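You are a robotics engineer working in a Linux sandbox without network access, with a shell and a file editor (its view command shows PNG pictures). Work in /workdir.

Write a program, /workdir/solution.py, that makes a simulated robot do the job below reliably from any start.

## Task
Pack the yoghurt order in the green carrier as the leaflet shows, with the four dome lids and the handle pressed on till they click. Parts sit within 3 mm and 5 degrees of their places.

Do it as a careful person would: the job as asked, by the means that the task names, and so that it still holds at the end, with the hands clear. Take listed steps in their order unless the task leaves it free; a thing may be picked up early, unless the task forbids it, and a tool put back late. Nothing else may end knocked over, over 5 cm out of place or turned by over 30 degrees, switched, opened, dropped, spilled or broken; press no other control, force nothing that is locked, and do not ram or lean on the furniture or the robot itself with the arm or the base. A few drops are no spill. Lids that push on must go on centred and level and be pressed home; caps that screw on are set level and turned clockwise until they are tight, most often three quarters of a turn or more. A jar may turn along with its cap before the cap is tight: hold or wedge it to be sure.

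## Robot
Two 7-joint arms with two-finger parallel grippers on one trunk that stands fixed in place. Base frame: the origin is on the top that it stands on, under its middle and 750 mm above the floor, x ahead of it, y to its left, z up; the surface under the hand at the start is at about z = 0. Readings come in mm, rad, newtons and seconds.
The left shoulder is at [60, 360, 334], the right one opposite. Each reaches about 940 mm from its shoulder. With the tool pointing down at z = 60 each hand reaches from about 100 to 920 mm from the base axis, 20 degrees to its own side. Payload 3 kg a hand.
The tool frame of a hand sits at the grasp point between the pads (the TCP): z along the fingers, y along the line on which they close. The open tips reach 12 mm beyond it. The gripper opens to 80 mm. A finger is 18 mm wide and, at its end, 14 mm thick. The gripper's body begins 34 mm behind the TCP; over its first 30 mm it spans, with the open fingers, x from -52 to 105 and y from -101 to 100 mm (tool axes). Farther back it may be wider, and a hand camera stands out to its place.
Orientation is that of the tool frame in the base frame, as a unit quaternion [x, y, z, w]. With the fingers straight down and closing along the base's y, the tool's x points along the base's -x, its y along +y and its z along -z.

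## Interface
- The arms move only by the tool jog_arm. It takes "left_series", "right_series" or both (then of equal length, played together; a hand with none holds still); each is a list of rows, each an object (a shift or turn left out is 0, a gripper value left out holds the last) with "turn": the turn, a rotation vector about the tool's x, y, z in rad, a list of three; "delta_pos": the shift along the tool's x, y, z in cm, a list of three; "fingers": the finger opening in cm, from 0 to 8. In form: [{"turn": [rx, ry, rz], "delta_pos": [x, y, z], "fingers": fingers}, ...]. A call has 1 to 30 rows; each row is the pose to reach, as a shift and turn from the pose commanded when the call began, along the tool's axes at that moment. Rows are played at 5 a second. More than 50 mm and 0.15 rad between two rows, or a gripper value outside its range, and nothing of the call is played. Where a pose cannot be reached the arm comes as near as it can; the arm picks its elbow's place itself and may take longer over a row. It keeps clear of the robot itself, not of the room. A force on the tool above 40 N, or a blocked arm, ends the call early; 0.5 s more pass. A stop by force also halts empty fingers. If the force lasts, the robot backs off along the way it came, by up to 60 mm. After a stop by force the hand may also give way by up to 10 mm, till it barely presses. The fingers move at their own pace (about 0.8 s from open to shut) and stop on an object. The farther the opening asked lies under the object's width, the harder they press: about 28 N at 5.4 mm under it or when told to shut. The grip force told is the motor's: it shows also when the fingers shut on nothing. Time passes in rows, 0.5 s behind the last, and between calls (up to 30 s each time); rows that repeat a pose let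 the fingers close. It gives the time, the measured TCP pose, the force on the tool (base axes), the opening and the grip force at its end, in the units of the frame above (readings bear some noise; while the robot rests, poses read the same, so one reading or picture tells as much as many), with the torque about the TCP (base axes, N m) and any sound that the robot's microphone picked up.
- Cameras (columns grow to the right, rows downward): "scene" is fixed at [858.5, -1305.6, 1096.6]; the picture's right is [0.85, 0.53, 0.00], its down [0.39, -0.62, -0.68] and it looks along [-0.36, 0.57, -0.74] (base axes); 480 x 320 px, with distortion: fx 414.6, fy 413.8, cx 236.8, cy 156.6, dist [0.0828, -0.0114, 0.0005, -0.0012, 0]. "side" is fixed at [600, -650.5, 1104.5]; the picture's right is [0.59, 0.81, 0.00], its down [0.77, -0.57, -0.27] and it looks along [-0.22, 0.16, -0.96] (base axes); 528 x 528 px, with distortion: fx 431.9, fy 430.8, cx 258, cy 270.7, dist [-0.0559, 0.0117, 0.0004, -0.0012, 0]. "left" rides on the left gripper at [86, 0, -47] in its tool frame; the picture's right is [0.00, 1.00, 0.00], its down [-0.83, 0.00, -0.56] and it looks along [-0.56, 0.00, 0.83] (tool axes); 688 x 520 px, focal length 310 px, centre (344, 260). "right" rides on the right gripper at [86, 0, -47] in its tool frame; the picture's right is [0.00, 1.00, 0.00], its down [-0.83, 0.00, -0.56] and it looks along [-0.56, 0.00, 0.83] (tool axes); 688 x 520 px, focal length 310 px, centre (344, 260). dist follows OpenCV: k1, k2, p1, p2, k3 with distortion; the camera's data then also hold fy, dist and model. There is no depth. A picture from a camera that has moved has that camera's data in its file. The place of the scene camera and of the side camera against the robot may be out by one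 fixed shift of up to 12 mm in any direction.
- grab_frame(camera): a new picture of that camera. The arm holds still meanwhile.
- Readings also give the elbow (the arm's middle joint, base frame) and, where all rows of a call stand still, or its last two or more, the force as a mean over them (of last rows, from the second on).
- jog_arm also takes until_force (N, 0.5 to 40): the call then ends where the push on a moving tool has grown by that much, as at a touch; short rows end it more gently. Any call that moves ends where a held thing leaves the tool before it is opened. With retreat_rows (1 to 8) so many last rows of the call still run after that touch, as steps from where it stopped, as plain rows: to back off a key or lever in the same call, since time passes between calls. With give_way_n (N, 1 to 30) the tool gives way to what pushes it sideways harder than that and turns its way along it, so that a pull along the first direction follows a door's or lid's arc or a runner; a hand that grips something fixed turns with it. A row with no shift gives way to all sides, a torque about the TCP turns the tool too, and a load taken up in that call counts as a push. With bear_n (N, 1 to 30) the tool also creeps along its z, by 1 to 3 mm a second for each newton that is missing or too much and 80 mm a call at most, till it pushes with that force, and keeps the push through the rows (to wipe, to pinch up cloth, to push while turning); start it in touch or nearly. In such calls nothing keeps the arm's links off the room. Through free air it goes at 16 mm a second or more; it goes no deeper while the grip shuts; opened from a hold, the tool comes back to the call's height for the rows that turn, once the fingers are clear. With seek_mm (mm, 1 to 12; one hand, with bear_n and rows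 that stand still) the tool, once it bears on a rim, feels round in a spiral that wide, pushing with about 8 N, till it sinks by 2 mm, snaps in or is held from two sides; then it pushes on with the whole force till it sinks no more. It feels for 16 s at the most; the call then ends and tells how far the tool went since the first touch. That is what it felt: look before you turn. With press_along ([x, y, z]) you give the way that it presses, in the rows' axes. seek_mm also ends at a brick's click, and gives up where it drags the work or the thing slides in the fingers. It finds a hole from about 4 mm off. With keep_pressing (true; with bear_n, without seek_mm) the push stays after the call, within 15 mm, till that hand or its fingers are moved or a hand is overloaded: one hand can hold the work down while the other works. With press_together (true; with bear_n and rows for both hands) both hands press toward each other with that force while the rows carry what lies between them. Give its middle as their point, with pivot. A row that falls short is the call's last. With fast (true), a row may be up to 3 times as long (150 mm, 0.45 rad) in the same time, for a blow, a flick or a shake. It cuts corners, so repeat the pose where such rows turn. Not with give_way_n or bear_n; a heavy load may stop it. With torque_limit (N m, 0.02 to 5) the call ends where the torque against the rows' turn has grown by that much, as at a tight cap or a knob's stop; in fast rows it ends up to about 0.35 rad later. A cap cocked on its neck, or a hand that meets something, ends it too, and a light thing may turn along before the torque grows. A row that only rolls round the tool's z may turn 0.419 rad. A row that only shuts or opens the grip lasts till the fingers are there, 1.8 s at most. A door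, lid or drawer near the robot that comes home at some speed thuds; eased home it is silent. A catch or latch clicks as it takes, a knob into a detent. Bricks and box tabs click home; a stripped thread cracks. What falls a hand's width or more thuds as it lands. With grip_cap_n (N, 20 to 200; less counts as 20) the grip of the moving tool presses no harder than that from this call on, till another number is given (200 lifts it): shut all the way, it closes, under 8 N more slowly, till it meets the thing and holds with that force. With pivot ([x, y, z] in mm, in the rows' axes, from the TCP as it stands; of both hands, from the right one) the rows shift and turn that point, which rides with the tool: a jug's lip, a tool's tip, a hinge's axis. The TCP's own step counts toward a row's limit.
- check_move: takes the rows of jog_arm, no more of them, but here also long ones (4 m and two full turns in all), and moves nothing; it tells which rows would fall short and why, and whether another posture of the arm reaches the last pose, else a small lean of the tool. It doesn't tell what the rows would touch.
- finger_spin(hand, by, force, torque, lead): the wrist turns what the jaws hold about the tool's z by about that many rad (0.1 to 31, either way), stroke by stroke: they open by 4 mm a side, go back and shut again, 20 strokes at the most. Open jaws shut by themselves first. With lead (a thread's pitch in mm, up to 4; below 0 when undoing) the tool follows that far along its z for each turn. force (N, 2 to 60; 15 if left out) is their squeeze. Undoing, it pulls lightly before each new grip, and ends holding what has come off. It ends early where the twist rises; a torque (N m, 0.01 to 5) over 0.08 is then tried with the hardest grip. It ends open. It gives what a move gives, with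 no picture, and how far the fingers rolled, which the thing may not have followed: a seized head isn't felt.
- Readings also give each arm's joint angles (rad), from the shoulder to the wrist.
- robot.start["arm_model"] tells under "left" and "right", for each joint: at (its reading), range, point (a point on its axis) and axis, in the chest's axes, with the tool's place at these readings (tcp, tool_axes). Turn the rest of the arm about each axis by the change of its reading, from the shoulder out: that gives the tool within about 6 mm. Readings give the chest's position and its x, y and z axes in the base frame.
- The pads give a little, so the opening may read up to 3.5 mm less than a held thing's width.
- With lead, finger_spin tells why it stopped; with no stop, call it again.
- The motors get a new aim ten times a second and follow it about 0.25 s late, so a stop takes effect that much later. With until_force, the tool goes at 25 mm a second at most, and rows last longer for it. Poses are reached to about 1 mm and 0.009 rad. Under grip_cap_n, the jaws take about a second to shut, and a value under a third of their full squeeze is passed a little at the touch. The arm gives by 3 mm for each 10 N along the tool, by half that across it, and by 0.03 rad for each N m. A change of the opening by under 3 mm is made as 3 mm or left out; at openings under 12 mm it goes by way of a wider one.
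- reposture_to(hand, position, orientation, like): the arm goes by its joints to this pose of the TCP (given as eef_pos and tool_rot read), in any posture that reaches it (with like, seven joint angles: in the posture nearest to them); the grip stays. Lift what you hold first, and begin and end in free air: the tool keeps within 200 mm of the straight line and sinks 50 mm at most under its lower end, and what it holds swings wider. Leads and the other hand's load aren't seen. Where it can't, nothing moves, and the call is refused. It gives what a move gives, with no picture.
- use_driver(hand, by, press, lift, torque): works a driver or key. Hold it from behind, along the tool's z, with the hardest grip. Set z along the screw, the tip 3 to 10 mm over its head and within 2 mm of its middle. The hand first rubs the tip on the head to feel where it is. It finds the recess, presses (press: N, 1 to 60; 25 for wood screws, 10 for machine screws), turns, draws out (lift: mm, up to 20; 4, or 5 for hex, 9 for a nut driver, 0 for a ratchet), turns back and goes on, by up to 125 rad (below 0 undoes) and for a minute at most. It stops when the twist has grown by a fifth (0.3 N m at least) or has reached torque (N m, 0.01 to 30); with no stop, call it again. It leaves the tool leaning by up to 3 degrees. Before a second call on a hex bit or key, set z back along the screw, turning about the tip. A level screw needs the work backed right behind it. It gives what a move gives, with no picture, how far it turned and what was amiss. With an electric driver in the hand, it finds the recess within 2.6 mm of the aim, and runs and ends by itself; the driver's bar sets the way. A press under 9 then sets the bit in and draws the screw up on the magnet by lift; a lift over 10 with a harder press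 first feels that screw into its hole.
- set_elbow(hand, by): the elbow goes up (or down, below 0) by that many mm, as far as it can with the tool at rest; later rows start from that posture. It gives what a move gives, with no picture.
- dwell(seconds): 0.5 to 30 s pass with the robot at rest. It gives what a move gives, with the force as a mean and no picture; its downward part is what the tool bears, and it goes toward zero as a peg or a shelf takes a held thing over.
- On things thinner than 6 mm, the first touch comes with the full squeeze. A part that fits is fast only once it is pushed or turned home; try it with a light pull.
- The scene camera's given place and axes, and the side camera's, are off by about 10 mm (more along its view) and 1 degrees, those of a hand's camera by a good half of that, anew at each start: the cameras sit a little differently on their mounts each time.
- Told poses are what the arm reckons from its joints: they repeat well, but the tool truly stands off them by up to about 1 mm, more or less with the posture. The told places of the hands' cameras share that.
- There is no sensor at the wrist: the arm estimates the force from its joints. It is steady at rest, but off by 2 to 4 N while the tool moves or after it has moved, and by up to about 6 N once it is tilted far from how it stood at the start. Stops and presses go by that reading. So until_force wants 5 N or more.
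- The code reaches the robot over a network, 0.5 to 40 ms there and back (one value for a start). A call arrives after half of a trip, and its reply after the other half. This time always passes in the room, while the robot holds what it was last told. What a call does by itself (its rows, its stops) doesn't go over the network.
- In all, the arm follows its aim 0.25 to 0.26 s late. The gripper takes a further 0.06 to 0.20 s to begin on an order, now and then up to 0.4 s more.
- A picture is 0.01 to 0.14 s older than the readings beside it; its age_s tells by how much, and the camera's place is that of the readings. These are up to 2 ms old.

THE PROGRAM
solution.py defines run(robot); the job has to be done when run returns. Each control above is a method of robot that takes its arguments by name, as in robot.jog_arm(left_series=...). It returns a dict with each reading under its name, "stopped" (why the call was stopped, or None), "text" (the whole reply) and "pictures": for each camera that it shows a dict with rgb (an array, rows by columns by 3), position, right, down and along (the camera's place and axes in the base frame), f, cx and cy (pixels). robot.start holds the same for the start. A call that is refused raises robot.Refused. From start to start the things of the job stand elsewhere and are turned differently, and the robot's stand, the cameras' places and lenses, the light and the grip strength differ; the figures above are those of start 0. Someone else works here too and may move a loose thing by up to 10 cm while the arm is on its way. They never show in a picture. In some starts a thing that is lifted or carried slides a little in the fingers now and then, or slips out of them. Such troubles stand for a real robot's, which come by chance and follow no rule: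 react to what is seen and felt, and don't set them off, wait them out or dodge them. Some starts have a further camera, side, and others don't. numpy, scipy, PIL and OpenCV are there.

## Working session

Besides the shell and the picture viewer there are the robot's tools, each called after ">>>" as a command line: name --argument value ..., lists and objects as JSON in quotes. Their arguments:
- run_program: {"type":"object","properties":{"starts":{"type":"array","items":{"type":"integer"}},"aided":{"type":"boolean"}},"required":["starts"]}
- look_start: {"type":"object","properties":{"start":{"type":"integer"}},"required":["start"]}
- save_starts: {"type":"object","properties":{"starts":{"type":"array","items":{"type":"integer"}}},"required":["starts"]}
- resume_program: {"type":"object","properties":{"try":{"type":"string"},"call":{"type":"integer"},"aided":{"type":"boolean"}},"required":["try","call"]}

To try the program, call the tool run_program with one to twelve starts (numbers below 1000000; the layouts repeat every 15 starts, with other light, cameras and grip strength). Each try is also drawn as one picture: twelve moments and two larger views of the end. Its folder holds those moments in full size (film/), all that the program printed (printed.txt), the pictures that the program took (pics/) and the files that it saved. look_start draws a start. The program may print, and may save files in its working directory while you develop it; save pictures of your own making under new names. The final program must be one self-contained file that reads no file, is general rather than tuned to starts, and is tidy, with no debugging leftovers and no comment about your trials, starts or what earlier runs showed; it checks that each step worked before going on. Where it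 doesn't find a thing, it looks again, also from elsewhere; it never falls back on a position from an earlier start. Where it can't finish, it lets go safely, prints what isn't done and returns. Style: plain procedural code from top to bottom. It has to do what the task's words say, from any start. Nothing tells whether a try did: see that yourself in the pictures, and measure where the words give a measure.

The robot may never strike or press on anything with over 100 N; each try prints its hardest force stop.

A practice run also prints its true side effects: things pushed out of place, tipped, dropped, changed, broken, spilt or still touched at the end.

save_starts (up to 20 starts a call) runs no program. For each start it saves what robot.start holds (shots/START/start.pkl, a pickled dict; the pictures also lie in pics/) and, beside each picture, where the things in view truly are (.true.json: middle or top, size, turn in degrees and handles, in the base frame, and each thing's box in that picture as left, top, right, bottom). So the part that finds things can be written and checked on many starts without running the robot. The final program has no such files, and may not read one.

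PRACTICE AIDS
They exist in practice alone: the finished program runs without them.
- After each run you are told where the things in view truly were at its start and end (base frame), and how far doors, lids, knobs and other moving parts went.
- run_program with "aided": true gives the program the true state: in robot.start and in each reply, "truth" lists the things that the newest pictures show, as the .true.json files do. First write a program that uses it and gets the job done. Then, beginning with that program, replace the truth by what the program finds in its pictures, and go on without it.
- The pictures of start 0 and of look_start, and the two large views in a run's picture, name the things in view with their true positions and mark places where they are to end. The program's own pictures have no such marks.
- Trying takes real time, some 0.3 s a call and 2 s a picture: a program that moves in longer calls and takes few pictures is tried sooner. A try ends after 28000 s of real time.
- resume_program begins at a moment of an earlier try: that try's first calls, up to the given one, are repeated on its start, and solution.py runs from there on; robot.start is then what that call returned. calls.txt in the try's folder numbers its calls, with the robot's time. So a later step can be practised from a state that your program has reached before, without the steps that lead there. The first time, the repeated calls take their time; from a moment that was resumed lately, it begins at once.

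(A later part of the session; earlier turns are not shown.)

```bash
cd /workdir; sed -n 60,300p truth_all.txt | grep -v spoon | cut -c1-70; python3 -c "
from PIL import Image
ims=[Image.open(f'shots/{s}/pics/000_scene.png') for s in range(15)]
W=Image.new('RGB',(480*4,320*4))
for i,im in enumerate(ims): W.paste(im,(480*(i%4),320*(i//4)))
W.save(f'pics/scene_all.png')
Image.open('shots/6/pics/000_side.png').crop((10,100,230,240)).resize((1540,980),Image.LANCZOS).save('pics/leaf6.png')
"
```

```text
   granola tub [508, -351, 19] 178.0 0 [8.0, 30.0] 
   granola tub [332, 0, 16] 1.0 16 [-2.0, 35.0] 
   honey portion [341, -93, 31] -74.0 0 [8.0, 53.0] 
   honey portion [467, 22, 17] -178.0 90 [-2.0, 36.0] 
   pot carrier [316, -489, 25] 176.0 0 [8.0, 42.0] 
   yoghurt pot [230, -647, 38] 90.0 0 [8.0, 68.0] 
   yoghurt pot [196, -741, 38] 30.0 0 [8.0, 68.0] 
   yoghurt pot [309, -631, 38] -80.0 0 [8.0, 68.0] 
   yoghurt pot [359, -758, 38] -9.0 0 [8.0, 68.0] 
==  4 [529.8, -90.2, 357.5] [69.0, -780.0, 324.4] [0.0, 1.0, 0.0, 0.0]
   berry tub [480, -376, 19] 123.0 0 [8.0, 30.0] 
   berry tub [475, -245, 19] -21.0 0 [8.0, 30.0] 
   dome lid [524, -667, 18] 70.0 12 [-2.0, 38.0] 
   granola tub [482, -520, 19] -93.0 0 [8.0, 30.0] 
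   granola tub [468, -52, 19] -143.0 0 [8.0, 30.0] 
   honey portion [350, -54, 31] 110.0 0 [8.0, 53.0] 
   honey portion [384, -288, 31] 113.0 0 [8.0, 53.0] 
   pot carrier [323, -461, 25] 90.0 0 [8.0, 42.0] 
   yoghurt pot [127, -837, 25] -81.0 82 [-19.0, 69.0] 
   yoghurt pot [273, -910, 35] -176.0 19 [-4.0, 73.0] 
   yoghurt pot [361, -652, 38] 87.0 0 [8.0, 68.0] 
   yoghurt pot [354, -740, 38] -62.0 0 [8.0, 68.0] 
==  5 [556.5, -59.2, 324.8] [69.1, -779.7, 325.3] [-0.001, 1.0, 0.0, 0
   berry tub [494, -245, 19] 170.0 0 [8.0, 30.0] 
   berry tub [520, -402, 19] -43.0 0 [8.0, 30.0] 
   dome lid [515, -657, 20] -62.0 0 [8.0, 31.0] 
   granola tub [420, -300, 19] 90.0 0 [8.0, 30.0] 
   granola tub [508, -56, 17] 148.0 17 [-5.0, 39.0] 
   honey portion [390, -69, 31] -67.0 0 [8.0, 53.0] 
   honey portion [501, -143, 31] 178.0 0 [8.0, 53.0] 
   pot carrier [370, -500, 25] 90.0 0 [8.0, 42.0] 
   yoghurt pot [233, -564, 38] -69.0 0 [8.0, 68.0] 
   yoghurt pot [288, -821, 38] 101.0 0 [8.0, 68.0] 
   yoghurt pot [534, -500, 38] 71.0 0 [8.0, 68.0] 
   yoghurt pot [376, -779, 38] 85.0 0 [8.0, 68.0] 
==  6 [559.0, -108.0, 306.5] [325.3, -450.0, 351.9] [-0.001, 1.0, 0.0,
   berry tub [564, -308, 16] 120.0 16 [-5.0, 37.0] 
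   berry tub [552, -53, 16] -72.0 14 [-4.0, 36.0] 
   dome lid [487, -638, 20] 99.0 0 [8.0, 31.0] 
   granola tub [564, -216, 16] -106.0 15 [-4.0, 36.0] 
   granola tub [385, -210, 19] -126.0 0 [8.0, 30.0] 
   honey portion [374, -78, 31] -172.0 0 [8.0, 53.0] 
   honey portion [467, -143, 31] 94.0 0 [8.0, 53.0] 
   pot carrier [447, -455, 25] -4.0 0 [8.0, 42.0] 
   yoghurt pot [273, -812, 38] -109.0 0 [8.0, 68.0] 
   yoghurt pot [255, -529, 38] -88.0 0 [8.0, 68.0] 
   yoghurt pot [373, -610, 38] -135.0 0 [8.0, 68.0] 
   yoghurt pot [377, -714, 38] -48.0 0 [8.0, 68.0] 
==  7 [554.3, -77.6, 353.4] [391.5, -457.6, 279.5] [0.0, 1.0, 0.0, 0.0
   berry tub [524, -281, 19] -55.0 0 [8.0, 30.0] 
   berry tub [498, -413, 19] -103.0 0 [8.0, 30.0] 
   dome lid [527, -634, 20] -167.0 0 [8.0, 31.0] 
   granola tub [421, -36, 19] 67.0 0 [8.0, 30.0] 
   granola tub [454, -129, 19] 89.0 0 [8.0, 30.0] 
   honey portion [585, -122, 17] 93.0 90 [-2.0, 36.0] 
   honey portion [512, -41, 31] -162.0 0 [8.0, 53.0] 
   pot carrier [360, -453, 25] 92.0 0 [8.0, 42.0] 
   yoghurt pot [231, -620, 38] -75.0 0 [8.0, 68.0] 
   yoghurt pot [317, -795, 38] -98.0 0 [8.0, 68.0] 
   yoghurt pot [359, -684, 38] -5.0 0 [8.0, 68.0] 
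   yoghurt pot [509, -527, 38] -12.0 0 [8.0, 68.0] 
==  8 [552.2, -90.9, 339.6] [320.9, -425.3, 362.6] [0.0, 1.0, -0.001, 
   berry tub [507, -395, 18] 138.0 22 [-7.0, 43.0] 
   berry tub [332, -54, 19] -142.0 0 [8.0, 30.0] 
   dome lid [443, -744, 20] 46.0 0 [8.0, 31.0] 
   granola tub [500, -165, 19] 173.0 0 [8.0, 30.0] 
   granola tub [372, -272, 19] -114.0 0 [8.0, 30.0] 
   honey portion [467, -58, 31] 73.0 0 [8.0, 53.0] 
   honey portion [483, -317, 31] -159.0 0 [8.0, 53.0] 
   pot carrier [308, -452, 25] 90.0 0 [8.0, 42.0] 
   yoghurt pot [175, -676, 38] -43.0 0 [8.0, 68.0] 
   yoghurt pot [250, -880, 38] -115.0 0 [8.0, 68.0] 
   yoghurt pot [367, -625, 38] -179.0 0 [8.0, 68.0] 
   yoghurt pot [302, -790, 38] -7.0 0 [8.0, 68.0] 
==  9 [620.8, -85.7, 294.9] [305.1, -437.4, 351.7] [-0.003, 1.0, -0.00
   berry tub [489, -216, 19] -25.0 0 [8.0, 30.0] 
   berry tub [528, -96, 16] -76.0 14 [-3.0, 35.0] 
   dome lid [527, -561, 17] 36.0 11 [-3.0, 37.0] 
   granola tub [473, -384, 19] 130.0 0 [8.0, 30.0] 
   granola tub [363, -216, 19] 15.0 0 [8.0, 30.0] 
   honey portion [415, -36, 31] 59.0 0 [8.0, 53.0] 
   honey portion [472, -17, 31] 2.0 0 [8.0, 53.0] 
   pot carrier [320, -450, 25] 90.0 0 [8.0, 42.0] 
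   yoghurt pot [230, -650, 38] 90.0 0 [8.0, 68.0] 
   yoghurt pot [145, -733, 34] -90.0 52 [-10.0, 78.0] 
   yoghurt pot [370, -684, 38] -15.0 0 [8.0, 68.0] 
   yoghurt pot [332, -765, 38] 96.0 0 [8.0, 68.0] 
==  10 [556.6, -59.8, 352.0] [425.5, -504.3, 365.9] [-0.001, 1.0, 0.0,
   berry tub [437, -278, 19] -172.0 0 [8.0, 30.0] 
   berry tub [512, -10, 16] 43.0 14 [-2.0, 34.0] 
   dome lid [484, -653, 20] -4.0 0 [8.0, 31.0] 
   granola tub [331, -257, 19] 60.0 0 [8.0, 30.0] 
   granola tub [372, -109, 19] -169.0 0 [8.0, 30.0] 
   honey portion [547, -227, 17] 90.0 90 [-5.0, 39.0] 
   honey portion [418, 20, 17] 6.0 90 [-5.0, 39.0] 
   pot carrier [395, -460, 25] 170.0 0 [8.0, 42.0] 
   yoghurt pot [172, -652, 38] 107.0 0 [8.0, 68.0] 
   yoghurt pot [193, -557, 38] 83.0 0 [8.0, 68.0] 
   yoghurt pot [361, -644, 38] -22.0 0 [8.0, 68.0] 
   yoghurt pot [370, -752, 38] 98.0 0 [8.0, 68.0] 
==  11 [561.8, -57.7, 325.6] [388.6, -439.2, 295.2] [0.0, 1.0, 0.0, 0.
   berry tub [516, -351, 19] -35.0 0 [8.0, 30.0] 
   berry tub [506, -192, 19] 90.0 0 [8.0, 30.0] 
   dome lid [546, -521, 20] -9.0 0 [8.0, 31.0] 
   granola tub [413, -283, 19] 90.0 0 [8.0, 30.0] 
   granola tub [425, -185, 19] 43.0 0 [8.0, 30.0] 
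   honey portion [388, -89, 31] -143.0 0 [8.0, 53.0] 
   honey portion [534, -127, 31] 68.0 0 [8.0, 53.0] 
   pot carrier [362, -483, 25] 90.0 0 [8.0, 42.0] 
   yoghurt pot [219, -460, 38] 24.0 0 [8.0, 68.0] 
   yoghurt pot [248, -743, 38] -138.0 0 [8.0, 68.0] 
   yoghurt pot [363, -668, 38] -170.0 0 [8.0, 68.0] 
   yoghurt pot [570, -723, 35] -27.0 17 [-5.0, 75.0] 
==  12 [484.3, -32.0, 276.0] [415.6, -539.9, 365.1] [-0.001, 1.0, 0.0,
   berry tub [539, -326, 19] 138.0 0 [8.0, 30.0] 
   berry tub [563, -210, 19] 123.0 0 [8.0, 30.0] 
   dome lid [513, -650, 20] -139.0 0 [8.0, 31.0] 
   granola tub [550, -509, 19] -92.0 0 [8.0, 30.0] 
   granola tub [433, -294, 19] 62.0 0 [8.0, 30.0] 
   honey portion [541, -34, 17] 0.0 90 [-5.0, 39.0] 
   honey portion [390, -109, 31] -25.0 0 [8.0, 53.0] 
   pot carrier [370, -509, 25] 90.0 0 [8.0, 42.0] 
   yoghurt pot [123, -515, 30] 93.0 0 [0.0, 60.0] 
   yoghurt pot [247, -689, 38] 107.0 0 [8.0, 68.0] 
   yoghurt pot [414, -696, 38] 105.0 0 [8.0, 68.0] 
   yoghurt pot [416, -799, 38] -36.0 0 [8.0, 68.0] 
==  13 [550.8, -99.6, 268.8] [69.2, -779.8, 256.6] [0.003, 1.0, 0.0, 0
   berry tub [505, -326, 19] -86.0 0 [8.0, 30.0] 
   berry tub [495, -46, 19] -51.0 0 [8.0, 30.0] 
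   dome lid [469, -464, 20] -121.0 0 [8.0, 31.0] 
   granola tub [367, -255, 19] 90.0 0 [8.0, 30.0] 
   granola tub [392, -6, 16] 41.0 14 [-4.0, 36.0] 
   honey portion [461, -242, 31] 18.0 0 [8.0, 53.0] 
   honey portion [312, 17, 17] -177.0 90 [-7.0, 41.0] 
   pot carrier [318, -455, 25] 90.0 0 [8.0, 42.0] 
   yoghurt pot [193, -735, 38] 68.0 0 [8.0, 68.0] 
   yoghurt pot [277, -852, 38] -96.0 0 [8.0, 68.0] 
   yoghurt pot [323, -655, 38] 90.0 0 [8.0, 68.0] 
   yoghurt pot [342, -744, 38] -150.0 0 [8.0, 68.0] 
==  14 [532.2, -2.8, 299.6] [352.8, -509.7, 297.2] [-0.001, 1.0, 0.0, 
   berry tub [455, -246, 19] -4.0 0 [8.0, 30.0] 
   berry tub [464, -152, 19] 33.0 0 [8.0, 30.0] 
   dome lid [433, -639, 20] 92.0 0 [8.0, 31.0] 
   granola tub [337, -242, 19] 92.0 0 [8.0, 30.0] 
   granola tub [335, -150, 19] 92.0 0 [8.0, 30.0] 
   honey portion [373, -11, 31] 175.0 0 [8.0, 53.0] 
   honey portion [354, -78, 31] -26.0 0 [8.0, 53.0] 
   pot carrier [402, -442, 25] -70.0 0 [8.0, 42.0] 
   yoghurt pot [181, -566, 38] 62.0 0 [8.0, 68.0] 
   yoghurt pot [242, -751, 38] 11.0 0 [8.0, 68.0] 
   yoghurt pot [303, -643, 38] 92.0 0 [8.0, 68.0] 
   yoghurt pot [355, -739, 38] 177.0 0 [8.0, 68.0] 
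```

View /workdir/pics/scene_all.png

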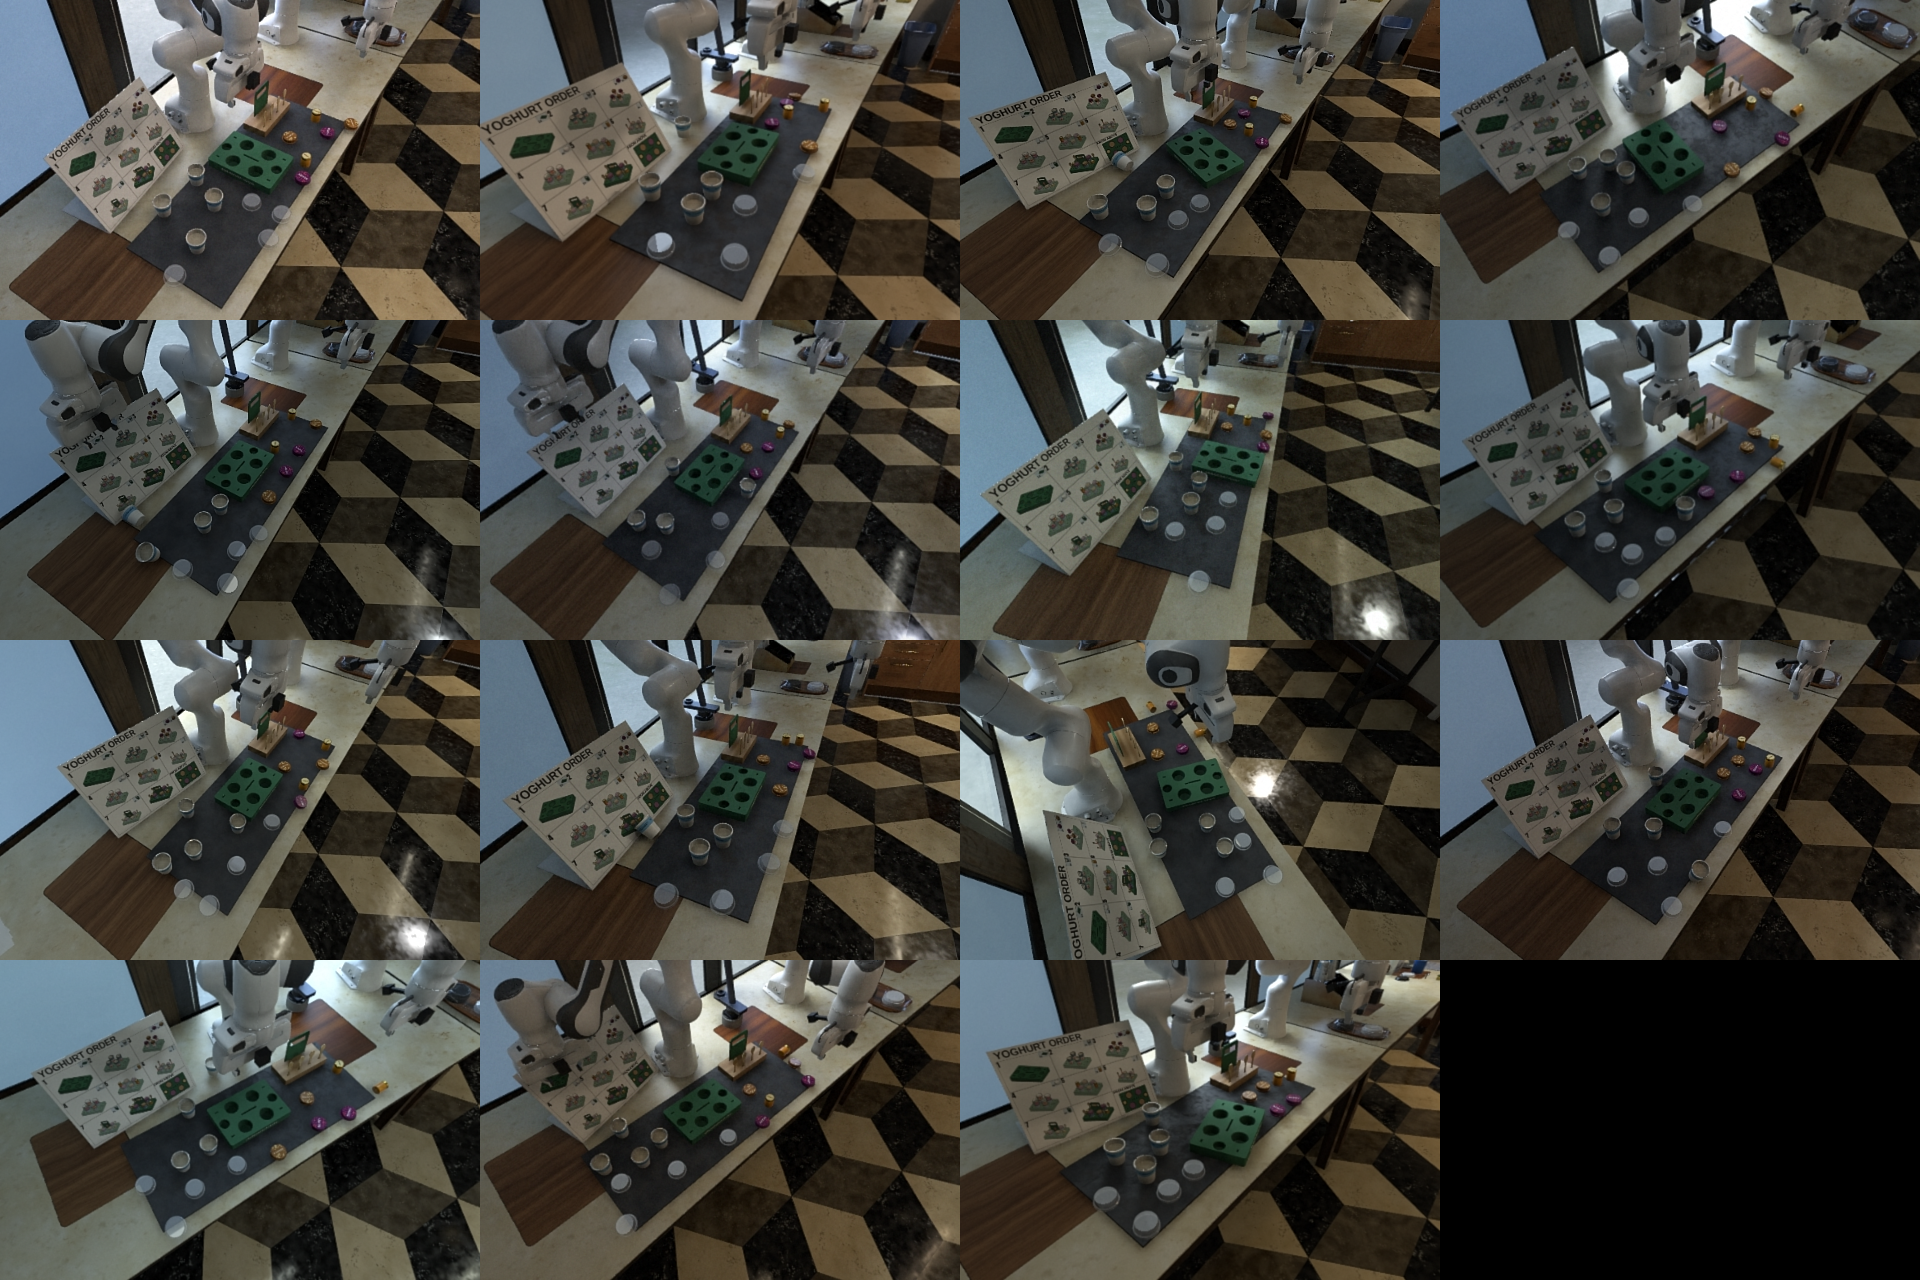

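View /workdir/pics/leaf6.png

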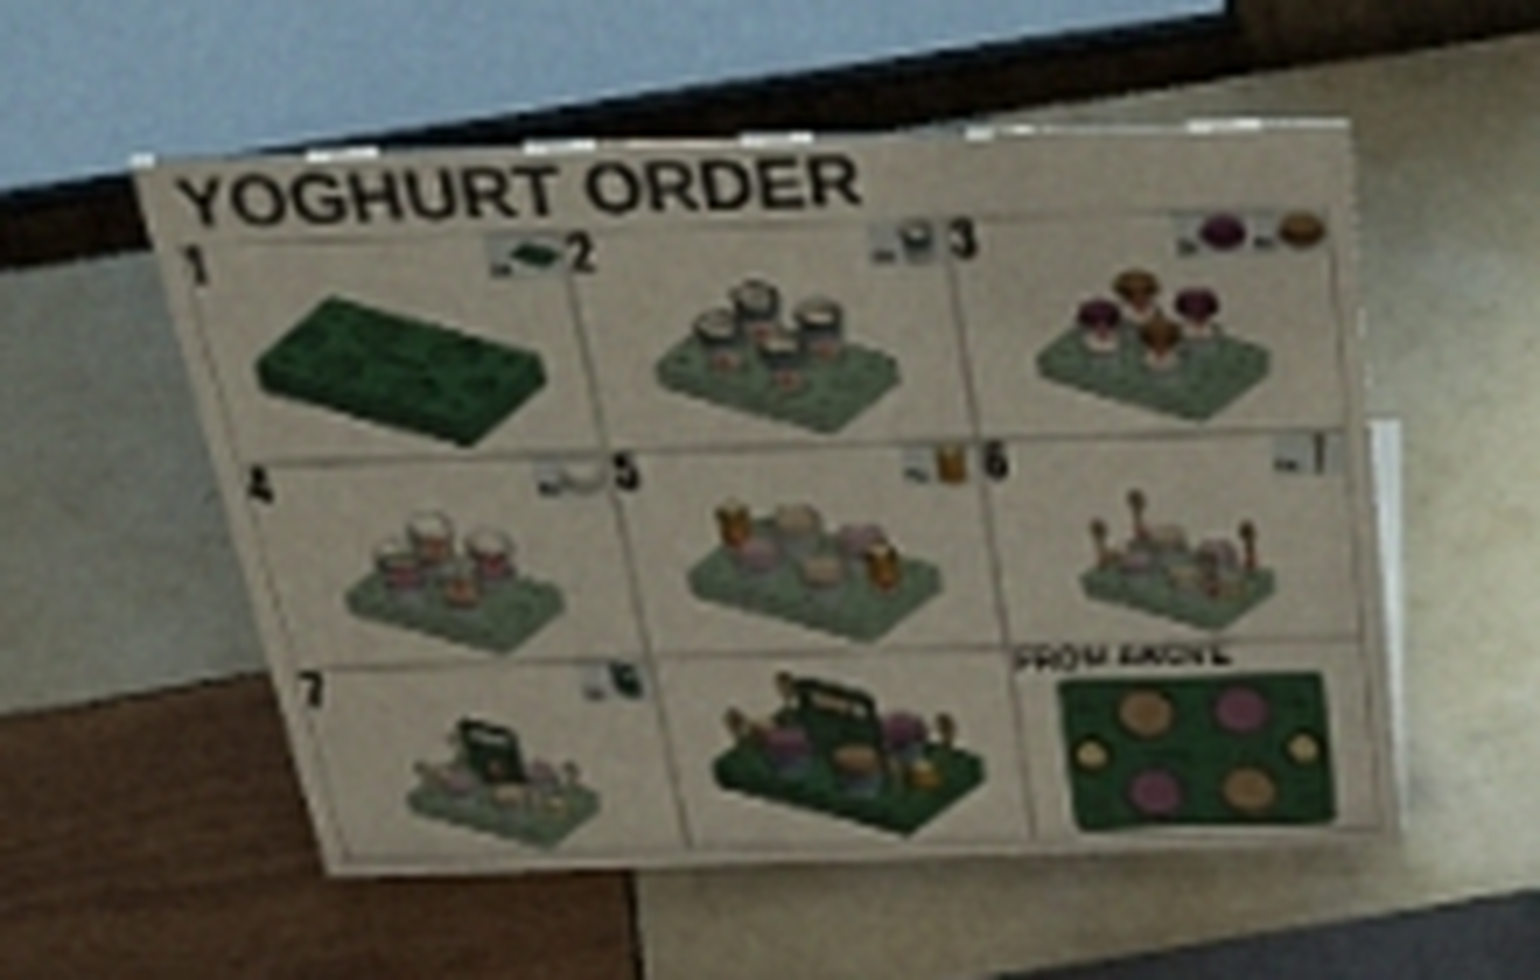

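```bash
mkdir -p /workdir/dev && cd /workdir && cat > dev/base0.py <<'EOF'
import numpy as np, pickle, time
from scipy.spatial.transform import Rotation as Rot
S={}
def upd(r):
    S['r']=r
    return r
def pose(h):
    r=S['r']
    return np.array(r[h+'_eef_pos'],float), Rot.from_quat(r[h+'_tool_rot']).as_matrix()
def down(yaw=0.,pitch=0.,roll=0.):
    # yaw about base z; pitch about tool y
    return Rot.from_euler('z',yaw,degrees=True).as_matrix()@np.diag([-1.,1,-1])@Rot.from_euler('y',pitch,degrees=True).as_matrix()@Rot.from_euler('x',roll,degrees=True).as_matrix()
def go(robot,h,p,R=None,f=None,step=45.,astep=0.14,hold=0,**kw):
    p0,R0=pose(h)
    p=np.array(p,float)
    if R is None: R=R0
    rv=Rot.from_matrix(R0.T@R).as_rotvec()
    d=R0.T@(p-p0)
    n=max(1,int(np.ceil(max(np.linalg.norm(d)/step,np.linalg.norm(rv)/astep))))
    m=min(n,30-hold)
    rows=[]
    for i in list(range(1,m+1))+[m]*hold:
        row={'delta_pos':list(d*i/n/10),'turn':list(rv*i/n)}
        if f is not None: row['fingers']=f/10
        rows.append(row)
    r=upd(robot.jog_arm(**{h+'_series':rows},**kw))
    if m<n and not r['stopped']: return go(robot,h,p,R,f,step,astep,hold,**kw)
    p1,R1=pose(h)
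    print('go',h,np.round(p,1),'err',np.round(p1-p,1),np.round(np.degrees(Rot.from_matrix(R1@R.T).as_rotvec()),2),'F',r[h+'_contact_force'],'gap',r[h+'_finger_gap'],r[h+'_finger_force'],'t',r['t'],r['stopped'],list(r.get('pictures',{})))
    return r
def snap(robot,cam,name):
    r=robot.grab_frame(camera=cam)
    pickle.dump({'pic':r['pictures'][cam],'truth':r.get('truth'),'r':{k:v for k,v in S['r'].items() if k not in('pictures',)}},open(name+'.pkl','wb'))
    return r['pictures'][cam]
EOF
cat > dev/e1.py <<'EOF'
def run(robot):
    upd(robot.start)
    print(robot.start['truth'])
    h='right'
    t0=time.time()
    r=go(robot,h,[360,-453,250],down(0,-34)); print(r['text']); print(time.time()-t0)
    r=robot.grab_frame(camera='right'); print(r['text'], list(r)); print(time.time()-t0)
    for nm,p,R in [('a',[400,-453,200],down(0,0)),('b',[360,-453,200],down(0,34)),
       ('c',[420,-700,200],down(0,34)),('d',[330,-200,260],down(0,34)),('e',[400,-250,200],down(-90,0)),('f',[400,-700,250],down(-90,0)),('g',[300,-740,230],down(-175,0)),('h',[230,-740,200],down(-175,-15))]:
        r=go(robot,h,p,R); print(r['right_joint angles'])
        snap(robot,h,nm)
    print(time.time()-t0)
EOF
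cat dev/base0.py dev/e1.py > solution.py
```

```text
(no output)
```

>>> run_program --starts '[0]' --aided true

```text
start 0: the program ran to its end; ended at 19 s after 18 calls; force stops 0; side effects: none; picture: runs/002_start0/film.png
truly, at the start (base frame, mm): pot carrier middle [363.0, -453.0, 25.0], turned 180.0 degrees; yoghurt pot middle [239.0, -776.0, 38.0], turned -170.0 degrees; granola tub middle [582.0, -78.0, 16.0], turned 133.0 degrees; birch spoon middle [320.0, -285.0, 62.0], turned 90.0 degrees; yoghurt pot middle [251.0, -619.0, 38.0], turned -94.0 degrees; berry tub middle [549.0, -423.0, 19.0], turned 169.0 degrees; birch spoon middle [320.0, -235.0, 62.0], turned 90.0 degrees; yoghurt pot middle [361.0, -673.0, 38.0], turned 96.0 degrees; granola tub middle [421.0, -271.0, 19.0], turned -105.0 degrees; birch spoon middle [320.0, -185.0, 62.0], turned 90.0 degrees; yoghurt pot middle [404.0, -824.0, 38.0], turned -175.0 degrees; berry tub middle [528.0, -175.0, 19.0], turned -81.0 degrees; birch spoon middle [320.0, -135.0, 62.0], turned 90.0 degrees; honey portion middle [454.0, -119.0, 31.0], turned -180.0 degrees; honey portion middle [524.0, -351.0, 31.0], turned -13.0 degrees; dome lid middle [570.0, -689.0, 19.0], turned 67.0 degrees
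truly, at the end (base frame, mm): pot carrier middle [363.0, -453.0, 25.0], turned 180.0 degrees; yoghurt pot middle [239.0, -776.0, 38.0], turned -170.0 degrees; granola tub middle [582.0, -78.0, 16.0], turned 133.0 degrees; birch spoon middle [320.0, -285.0, 62.0], turned 90.0 degrees; yoghurt pot middle [251.0, -619.0, 38.0], turned -94.0 degrees; berry tub middle [549.0, -423.0, 19.0], turned 169.0 degrees; birch spoon middle [320.0, -235.0, 62.0], turned 90.0 degrees; yoghurt pot middle [361.0, -673.0, 38.0], turned 96.0 degrees; granola tub middle [421.0, -271.0, 19.0], turned -105.0 degrees; birch spoon middle [320.0, -185.0, 62.0], turned 90.0 degrees; yoghurt pot middle [404.0, -824.0, 38.0], turned -175.0 degrees; berry tub middle [528.0, -175.0, 19.0], turned -81.0 degrees; birch spoon middle [320.0, -135.0, 62.0], turned 90.0 degrees; honey portion middle [454.0, -119.0, 31.0], turned -180.0 degrees; honey portion middle [524.0, -351.0, 31.0], turned -13.0 degrees; dome lid middle [570.0, -689.0, 19.0], turned 67.0 degrees
.  250.] err [ -0.7 -11.7  20.6] [-0.01  6.93 -0.36] F [-1.9, -0.8, 2.3] gap 79.9 0.0 t 3.4 None []
t: 3.4
left_eef_pos: [559.5, -32.1, 321.0]
left_tool_rot: [0.0, 1.0, 0.0, 0.0]
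left_contact_force: [-1.4, -0.2, 0.5]
left_wrist_torque: [0.05, -0.05, 0.05]
left_finger_gap: 79.9
left_finger_force: 0.1
left_joint angles: [0.604, 0.272, 0.068, 1.738, -0.021, 1.133, 0.679]
left_elbow: [191.9, 261.9, 616.1]
right_eef_pos: [359.3, -464.7, 270.6]
right_tool_rot: [0.003, 0.972, -0.001, 0.234]
right_contact_force: [-1.9, -0.8, 2.3]
right_wrist_torque: [0.08, -0.1, 0.1]
right_finger_gap: 79.9
right_finger_force: 0.0
right_joint angles: [-1.457, -1.724, 1.054, 3.03, 1.534, 1.656, -1.283]
right_elbow: [95.1, -34.9, 326.0]
right hand out of reach, approached as far as the arm can: row 5 (row 5: joint 2, 4 at its end (1 is at the shoulder); short by 24.0 mm and 0.122 rad)
right joints allow a turn about the tool's z of: [3.316, -2.269]
chest position: [-0.0, -0.0, 333.9]
chest axes: [[1.0, 0.0, 0.0], [0.0, 1.0, 0.0], [0.0, 0.0, 1.0]]
1.1906201839447021
taken ['stopped', 'text', 'taken', 'truth', 'pictures']
2.1915931701660156
go right [ 400. -453.  200.] err [-0.1  0.8 -0.1] [0.   0.11 0.11] F [-0.4, 0.3, 2.6] gap 79.9 0.2 t 4.8 None []
[-1.566, -1.412, 1.333, 2.724, 1.288, 1.52, -1.161]
go right [ 360. -453.  200.] err [-0.5 -0.1  0.6] [ 0.18 -0.17  0.19] F [-0.5, 2.7, -0.7] gap 79.9 0.0 t 6.3 None []
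[-1.744, -1.374, 1.443, 2.484, 0.824, 1.765, -1.126]
go right [ 420. -700.  200.] err [-0.1 -0.6 -0.4] [ 0.14 -0.03  0.08] F [-1.4, 2.6, -0.7] gap 79.9 0.0 t 8.0 None []
[-2.548, -1.325, 1.593, 1.97, 0.773, 1.592, -1.335]
go right [ 330. -200.  260.] err [  4.7 -20.4  -3.8] [-0.3  -0.17  0.21] F [-2.6, 4.2, 0.4] gap 79.9 0.1 t 11.0 None []
[-1.225, -1.475, 1.253, 2.416, 0.906, 2.194, -0.675]
go right [ 400. -250.  200.] err [-32.7  14.9  27.5] [13.1  13.76 43.29] F [-0.7, 1.9, -0.1] gap 79.9 0.1 t 12.9 None []
[-1.265, -1.721, 1.223, 2.559, 1.243, 2.192, 0.065]
go right [ 400. -700.  250.] err [-0.7 -0.8 -1.8] [ 0.57  0.08 -0.  ] F [-0.2, 2.3, -0.8] gap 79.9 0.1 t 15.6 None []
[-2.428, -1.25, 1.365, 2.29, 1.194, 1.52, -0.026]
go right [ 300. -740.  230.] err [ 0.4  0.6 -0.3] [-0.22 -0.12 -0.3 ] F [-0.3, 1.2, 1.3] gap 79.9 0.0 t 18.4 None []
[-2.583, -1.396, 1.347, 2.409, 1.292, 1.585, 1.189]
go right [ 230. -740.  200.] err [0.4 0.1 0.1] [ 0.03 -0.17  0.43] F [-0.3, 1.3, 0.3] gap 79.9 0.2 t 19.3 None []
[-2.573, -1.382, 1.45, 2.484, 1.122, 1.388, 1.161]
13.906772136688232
```

```bash
cd /workdir; ls -R runs/002_start0 | head -60; cat runs/002_start0/calls.txt | cut -c1-200; head -c 2500 runs/002_start0/printed.txt
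```

```text
runs/002_start0:
a.pkl
b.pkl
c.pkl
calls.txt
d.pkl
e.pkl
f.pkl
film
film.png
g.pkl
h.pkl
pics
printed.txt
solution.py

runs/002_start0/film:
00_0s.png
01_0s.png
02_6s.png
03_6s.png
04_6s.png
05_13s.png
06_13s.png
07_18s.png
08_18s.png
09_18s.png
10_19s.png
11_19s.png

runs/002_start0/pics:
000_left.json
000_left.png
000_right.json
000_right.png
000_scene.json
000_scene.png
000_side.json
000_side.png
002_right.json
002_right.png
004_right.json
004_right.png
007_right.json
007_right.png
009_right.json
009_right.png
011_right.json
011_right.png
014_right.json
014_right.png
016_right.json
016_right.png
019_right.json
019_right.png
021_right.json
021_right.png
1 3.4 s jog_arm
2 3.4 s grab_frame
3 4.8 s jog_arm
4 4.8 s grab_frame
5 6.3 s jog_arm
6 6.3 s grab_frame
7 8.0 s jog_arm
8 8.0 s grab_frame
9 11.0 s jog_arm
10 11.0 s grab_frame
11 12.9 s jog_arm
12 12.9 s grab_frame
13 15.6 s jog_arm
14 15.6 s grab_frame
15 18.4 s jog_arm
16 18.4 s grab_frame
17 19.3 s jog_arm
18 19.3 s grab_frame
[{'name': 'pot carrier', 'centre': [363.0, -453.0, 25.0], 'size': [250.0, 170.0, 34.0], 'yaw': 180.0, 'tilt': 0, 'foot_top_z': [8.0, 42.0]}, {'name': 'yoghurt pot', 'centre': [239.0, -776.0, 38.0], 'size': [58.0, 58.0, 60.0], 'yaw': -170.0, 'tilt': 0, 'foot_top_z': [8.0, 68.0]}, {'name': 'granola tub', 'centre': [582.0, -78.0, 16.0], 'size': [57.0, 57.0, 22.0], 'yaw': 133.0, 'tilt': 13, 'foot_top_z': [-4.0, 35.0]}, {'name': 'birch spoon', 'centre': [320.0, -285.0, 62.0], 'size': [24.0, 2.0, 100.0], 'yaw': 90.0, 'tilt': 0, 'foot_top_z': [12.0, 112.0]}, {'name': 'yoghurt pot', 'centre': [251.0, -619.0, 38.0], 'size': [58.0, 58.0, 60.0], 'yaw': -94.0, 'tilt': 0, 'foot_top_z': [8.0, 68.0]}, {'name': 'berry tub', 'centre': [549.0, -423.0, 19.0], 'size': [57.0, 57.0, 22.0], 'yaw': 169.0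, 'tilt': 0, 'foot_top_z': [8.0, 30.0]}, {'name': 'birch spoon', 'centre': [320.0, -235.0, 62.0], 'size': [24.0, 2.0, 100.0], 'yaw': 90.0, 'tilt': 0, 'foot_top_z': [12.0, 112.0]}, {'name': 'yoghurt pot', 'centre': [361.0, -673.0, 38.0], 'size': [58.0, 58.0, 60.0], 'yaw': 96.0, 'tilt': 0, 'foot_top_z': [8.0, 68.0]}, {'name': 'granola tub', 'centre': [421.0, -271.0, 19.0], 'size': [57.0, 57.0, 22.0], 'yaw': -105.0, 'tilt': 0, 'foot_top_z': [8.0, 30.0]}, {'name': 'birch spoon', 'centre': [320.0, -185.0, 62.0], 'size': [24.0, 2.0, 100.0], 'yaw': 90.0, 'tilt': 0, 'foot_top_z': [12.0, 112.0]}, {'name': 'yoghurt pot', 'centre': [404.0, -824.0, 38.0], 'size': [58.0, 58.0, 60.0], 'yaw': -175.0, 'tilt': 0, 'foot_top_z': [8.0, 68.0]}, {'name': 'berry tub', 'centre': [528.0, -175.0, 19.0], 'size': [57.0, 57.0, 22.0], 'yaw': -81.0, 'tilt': 0, 'foot_top_z': [8.0, 30.0]}, {'name': 'birch spoon', 'centre': [320.0, -135.0, 62.0], 'size': [24.0, 2.0, 100.0], 'yaw': 90.0, 'tilt': 0, 'foot_top_z': [12.0, 112.0]}, {'name': 'honey portion', 'centre': [454.0, -119.0, 31.0], 'size': [34.0, 34.0, 45.0], 'yaw': -180.0, 'tilt': 0, 'foot_top_z': [8.0, 53.0]}, {'name': 'honey portion', 'centre': [524.0, -351.0, 31.0], 'size': [34.0, 34.0, 45.0], 'yaw': -13.0, 'tilt': 0, 'foot_top_z': [8.0, 53.0]}, {'name': 'dome lid', 'centre': [570.0, -689.0, 19.0], 'size': [63.0, 63.0, 23.0], 'yaw': 67.0, 'tilt': 14, 'foot_top_z': [-2.0, 40.0]}]
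go right [ 360. -453.  250.] err [ -0.7 -11.7  20.6] [-0.01  6.93 -0.36] F [-1.9, -0.8, 2.3] gap 79.9 0.0 t 3.4 None []
t: 3.4
left_eef_pos: [559.5, -32.1, 321.0]
left_tool_rot: [0.0, 1.0, 0.0, 0.0]
left_contact_force: [-1.4, -0.2, 0.5]
left_wrist_torque: [0.05, -0.05, 0.05]
left_fi
```

View /workdir/runs/002_start0/film.png

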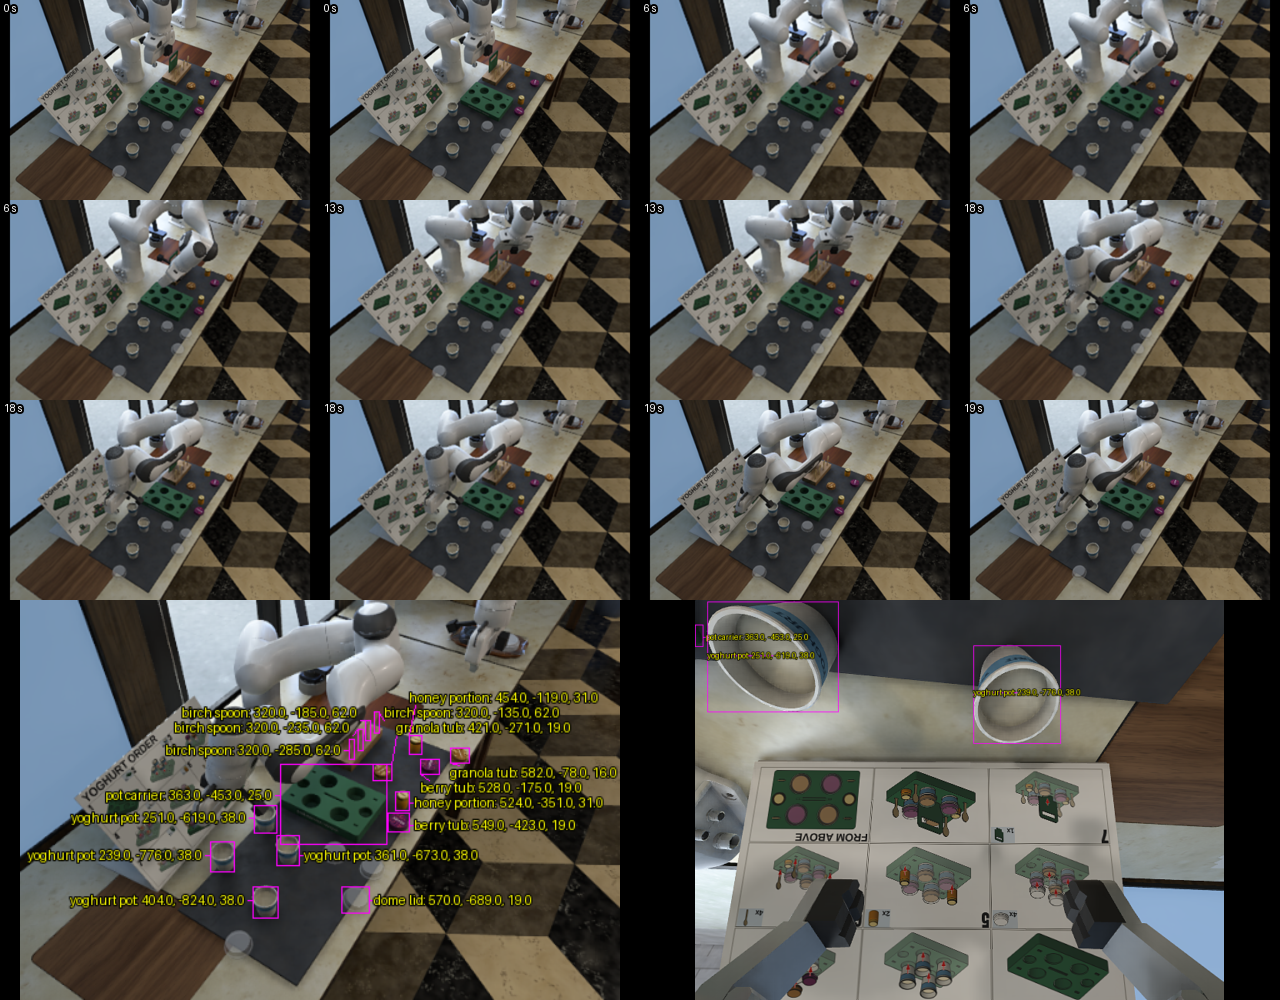

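```bash
cd /workdir; cat > dev/mont.py <<'EOF'
import sys
from PIL import Image, ImageDraw
out=sys.argv[1]; cols=int(sys.argv[2]); sc=float(sys.argv[3]); fs=sys.argv[4:]
ims=[Image.open(f).convert('RGB') for f in fs]
w=int(max(i.width for i in ims)*sc); h=int(max(i.height for i in ims)*sc)
W=Image.new('RGB',(w*cols,h*((len(ims)+cols-1)//cols)))
for k,(im,f) in enumerate(zip(ims,fs)):
    im=im.resize((int(im.width*sc),int(im.height*sc)),Image.LANCZOS)
    ImageDraw.Draw(im).text((3,3),f.split('/')[-1],fill=(255,255,0))
    W.paste(im,(w*(k%cols),h*(k//cols)))
W.save(out)
EOF
cd runs/002_start0/pics; python3 ../../../dev/mont.py /workdir/pics/m.png 3 1 004_right.png 007_right.png 009_right.png 011_right.png 014_right.png 016_right.png; python3 -c "
from PIL import Image
Image.open('021_right.png').rotate(180).crop((100,0,688,330)).resize((1764,990),Image.LANCZOS).save('/workdir/pics/leaf.png')"
```

```text
(no output)
```

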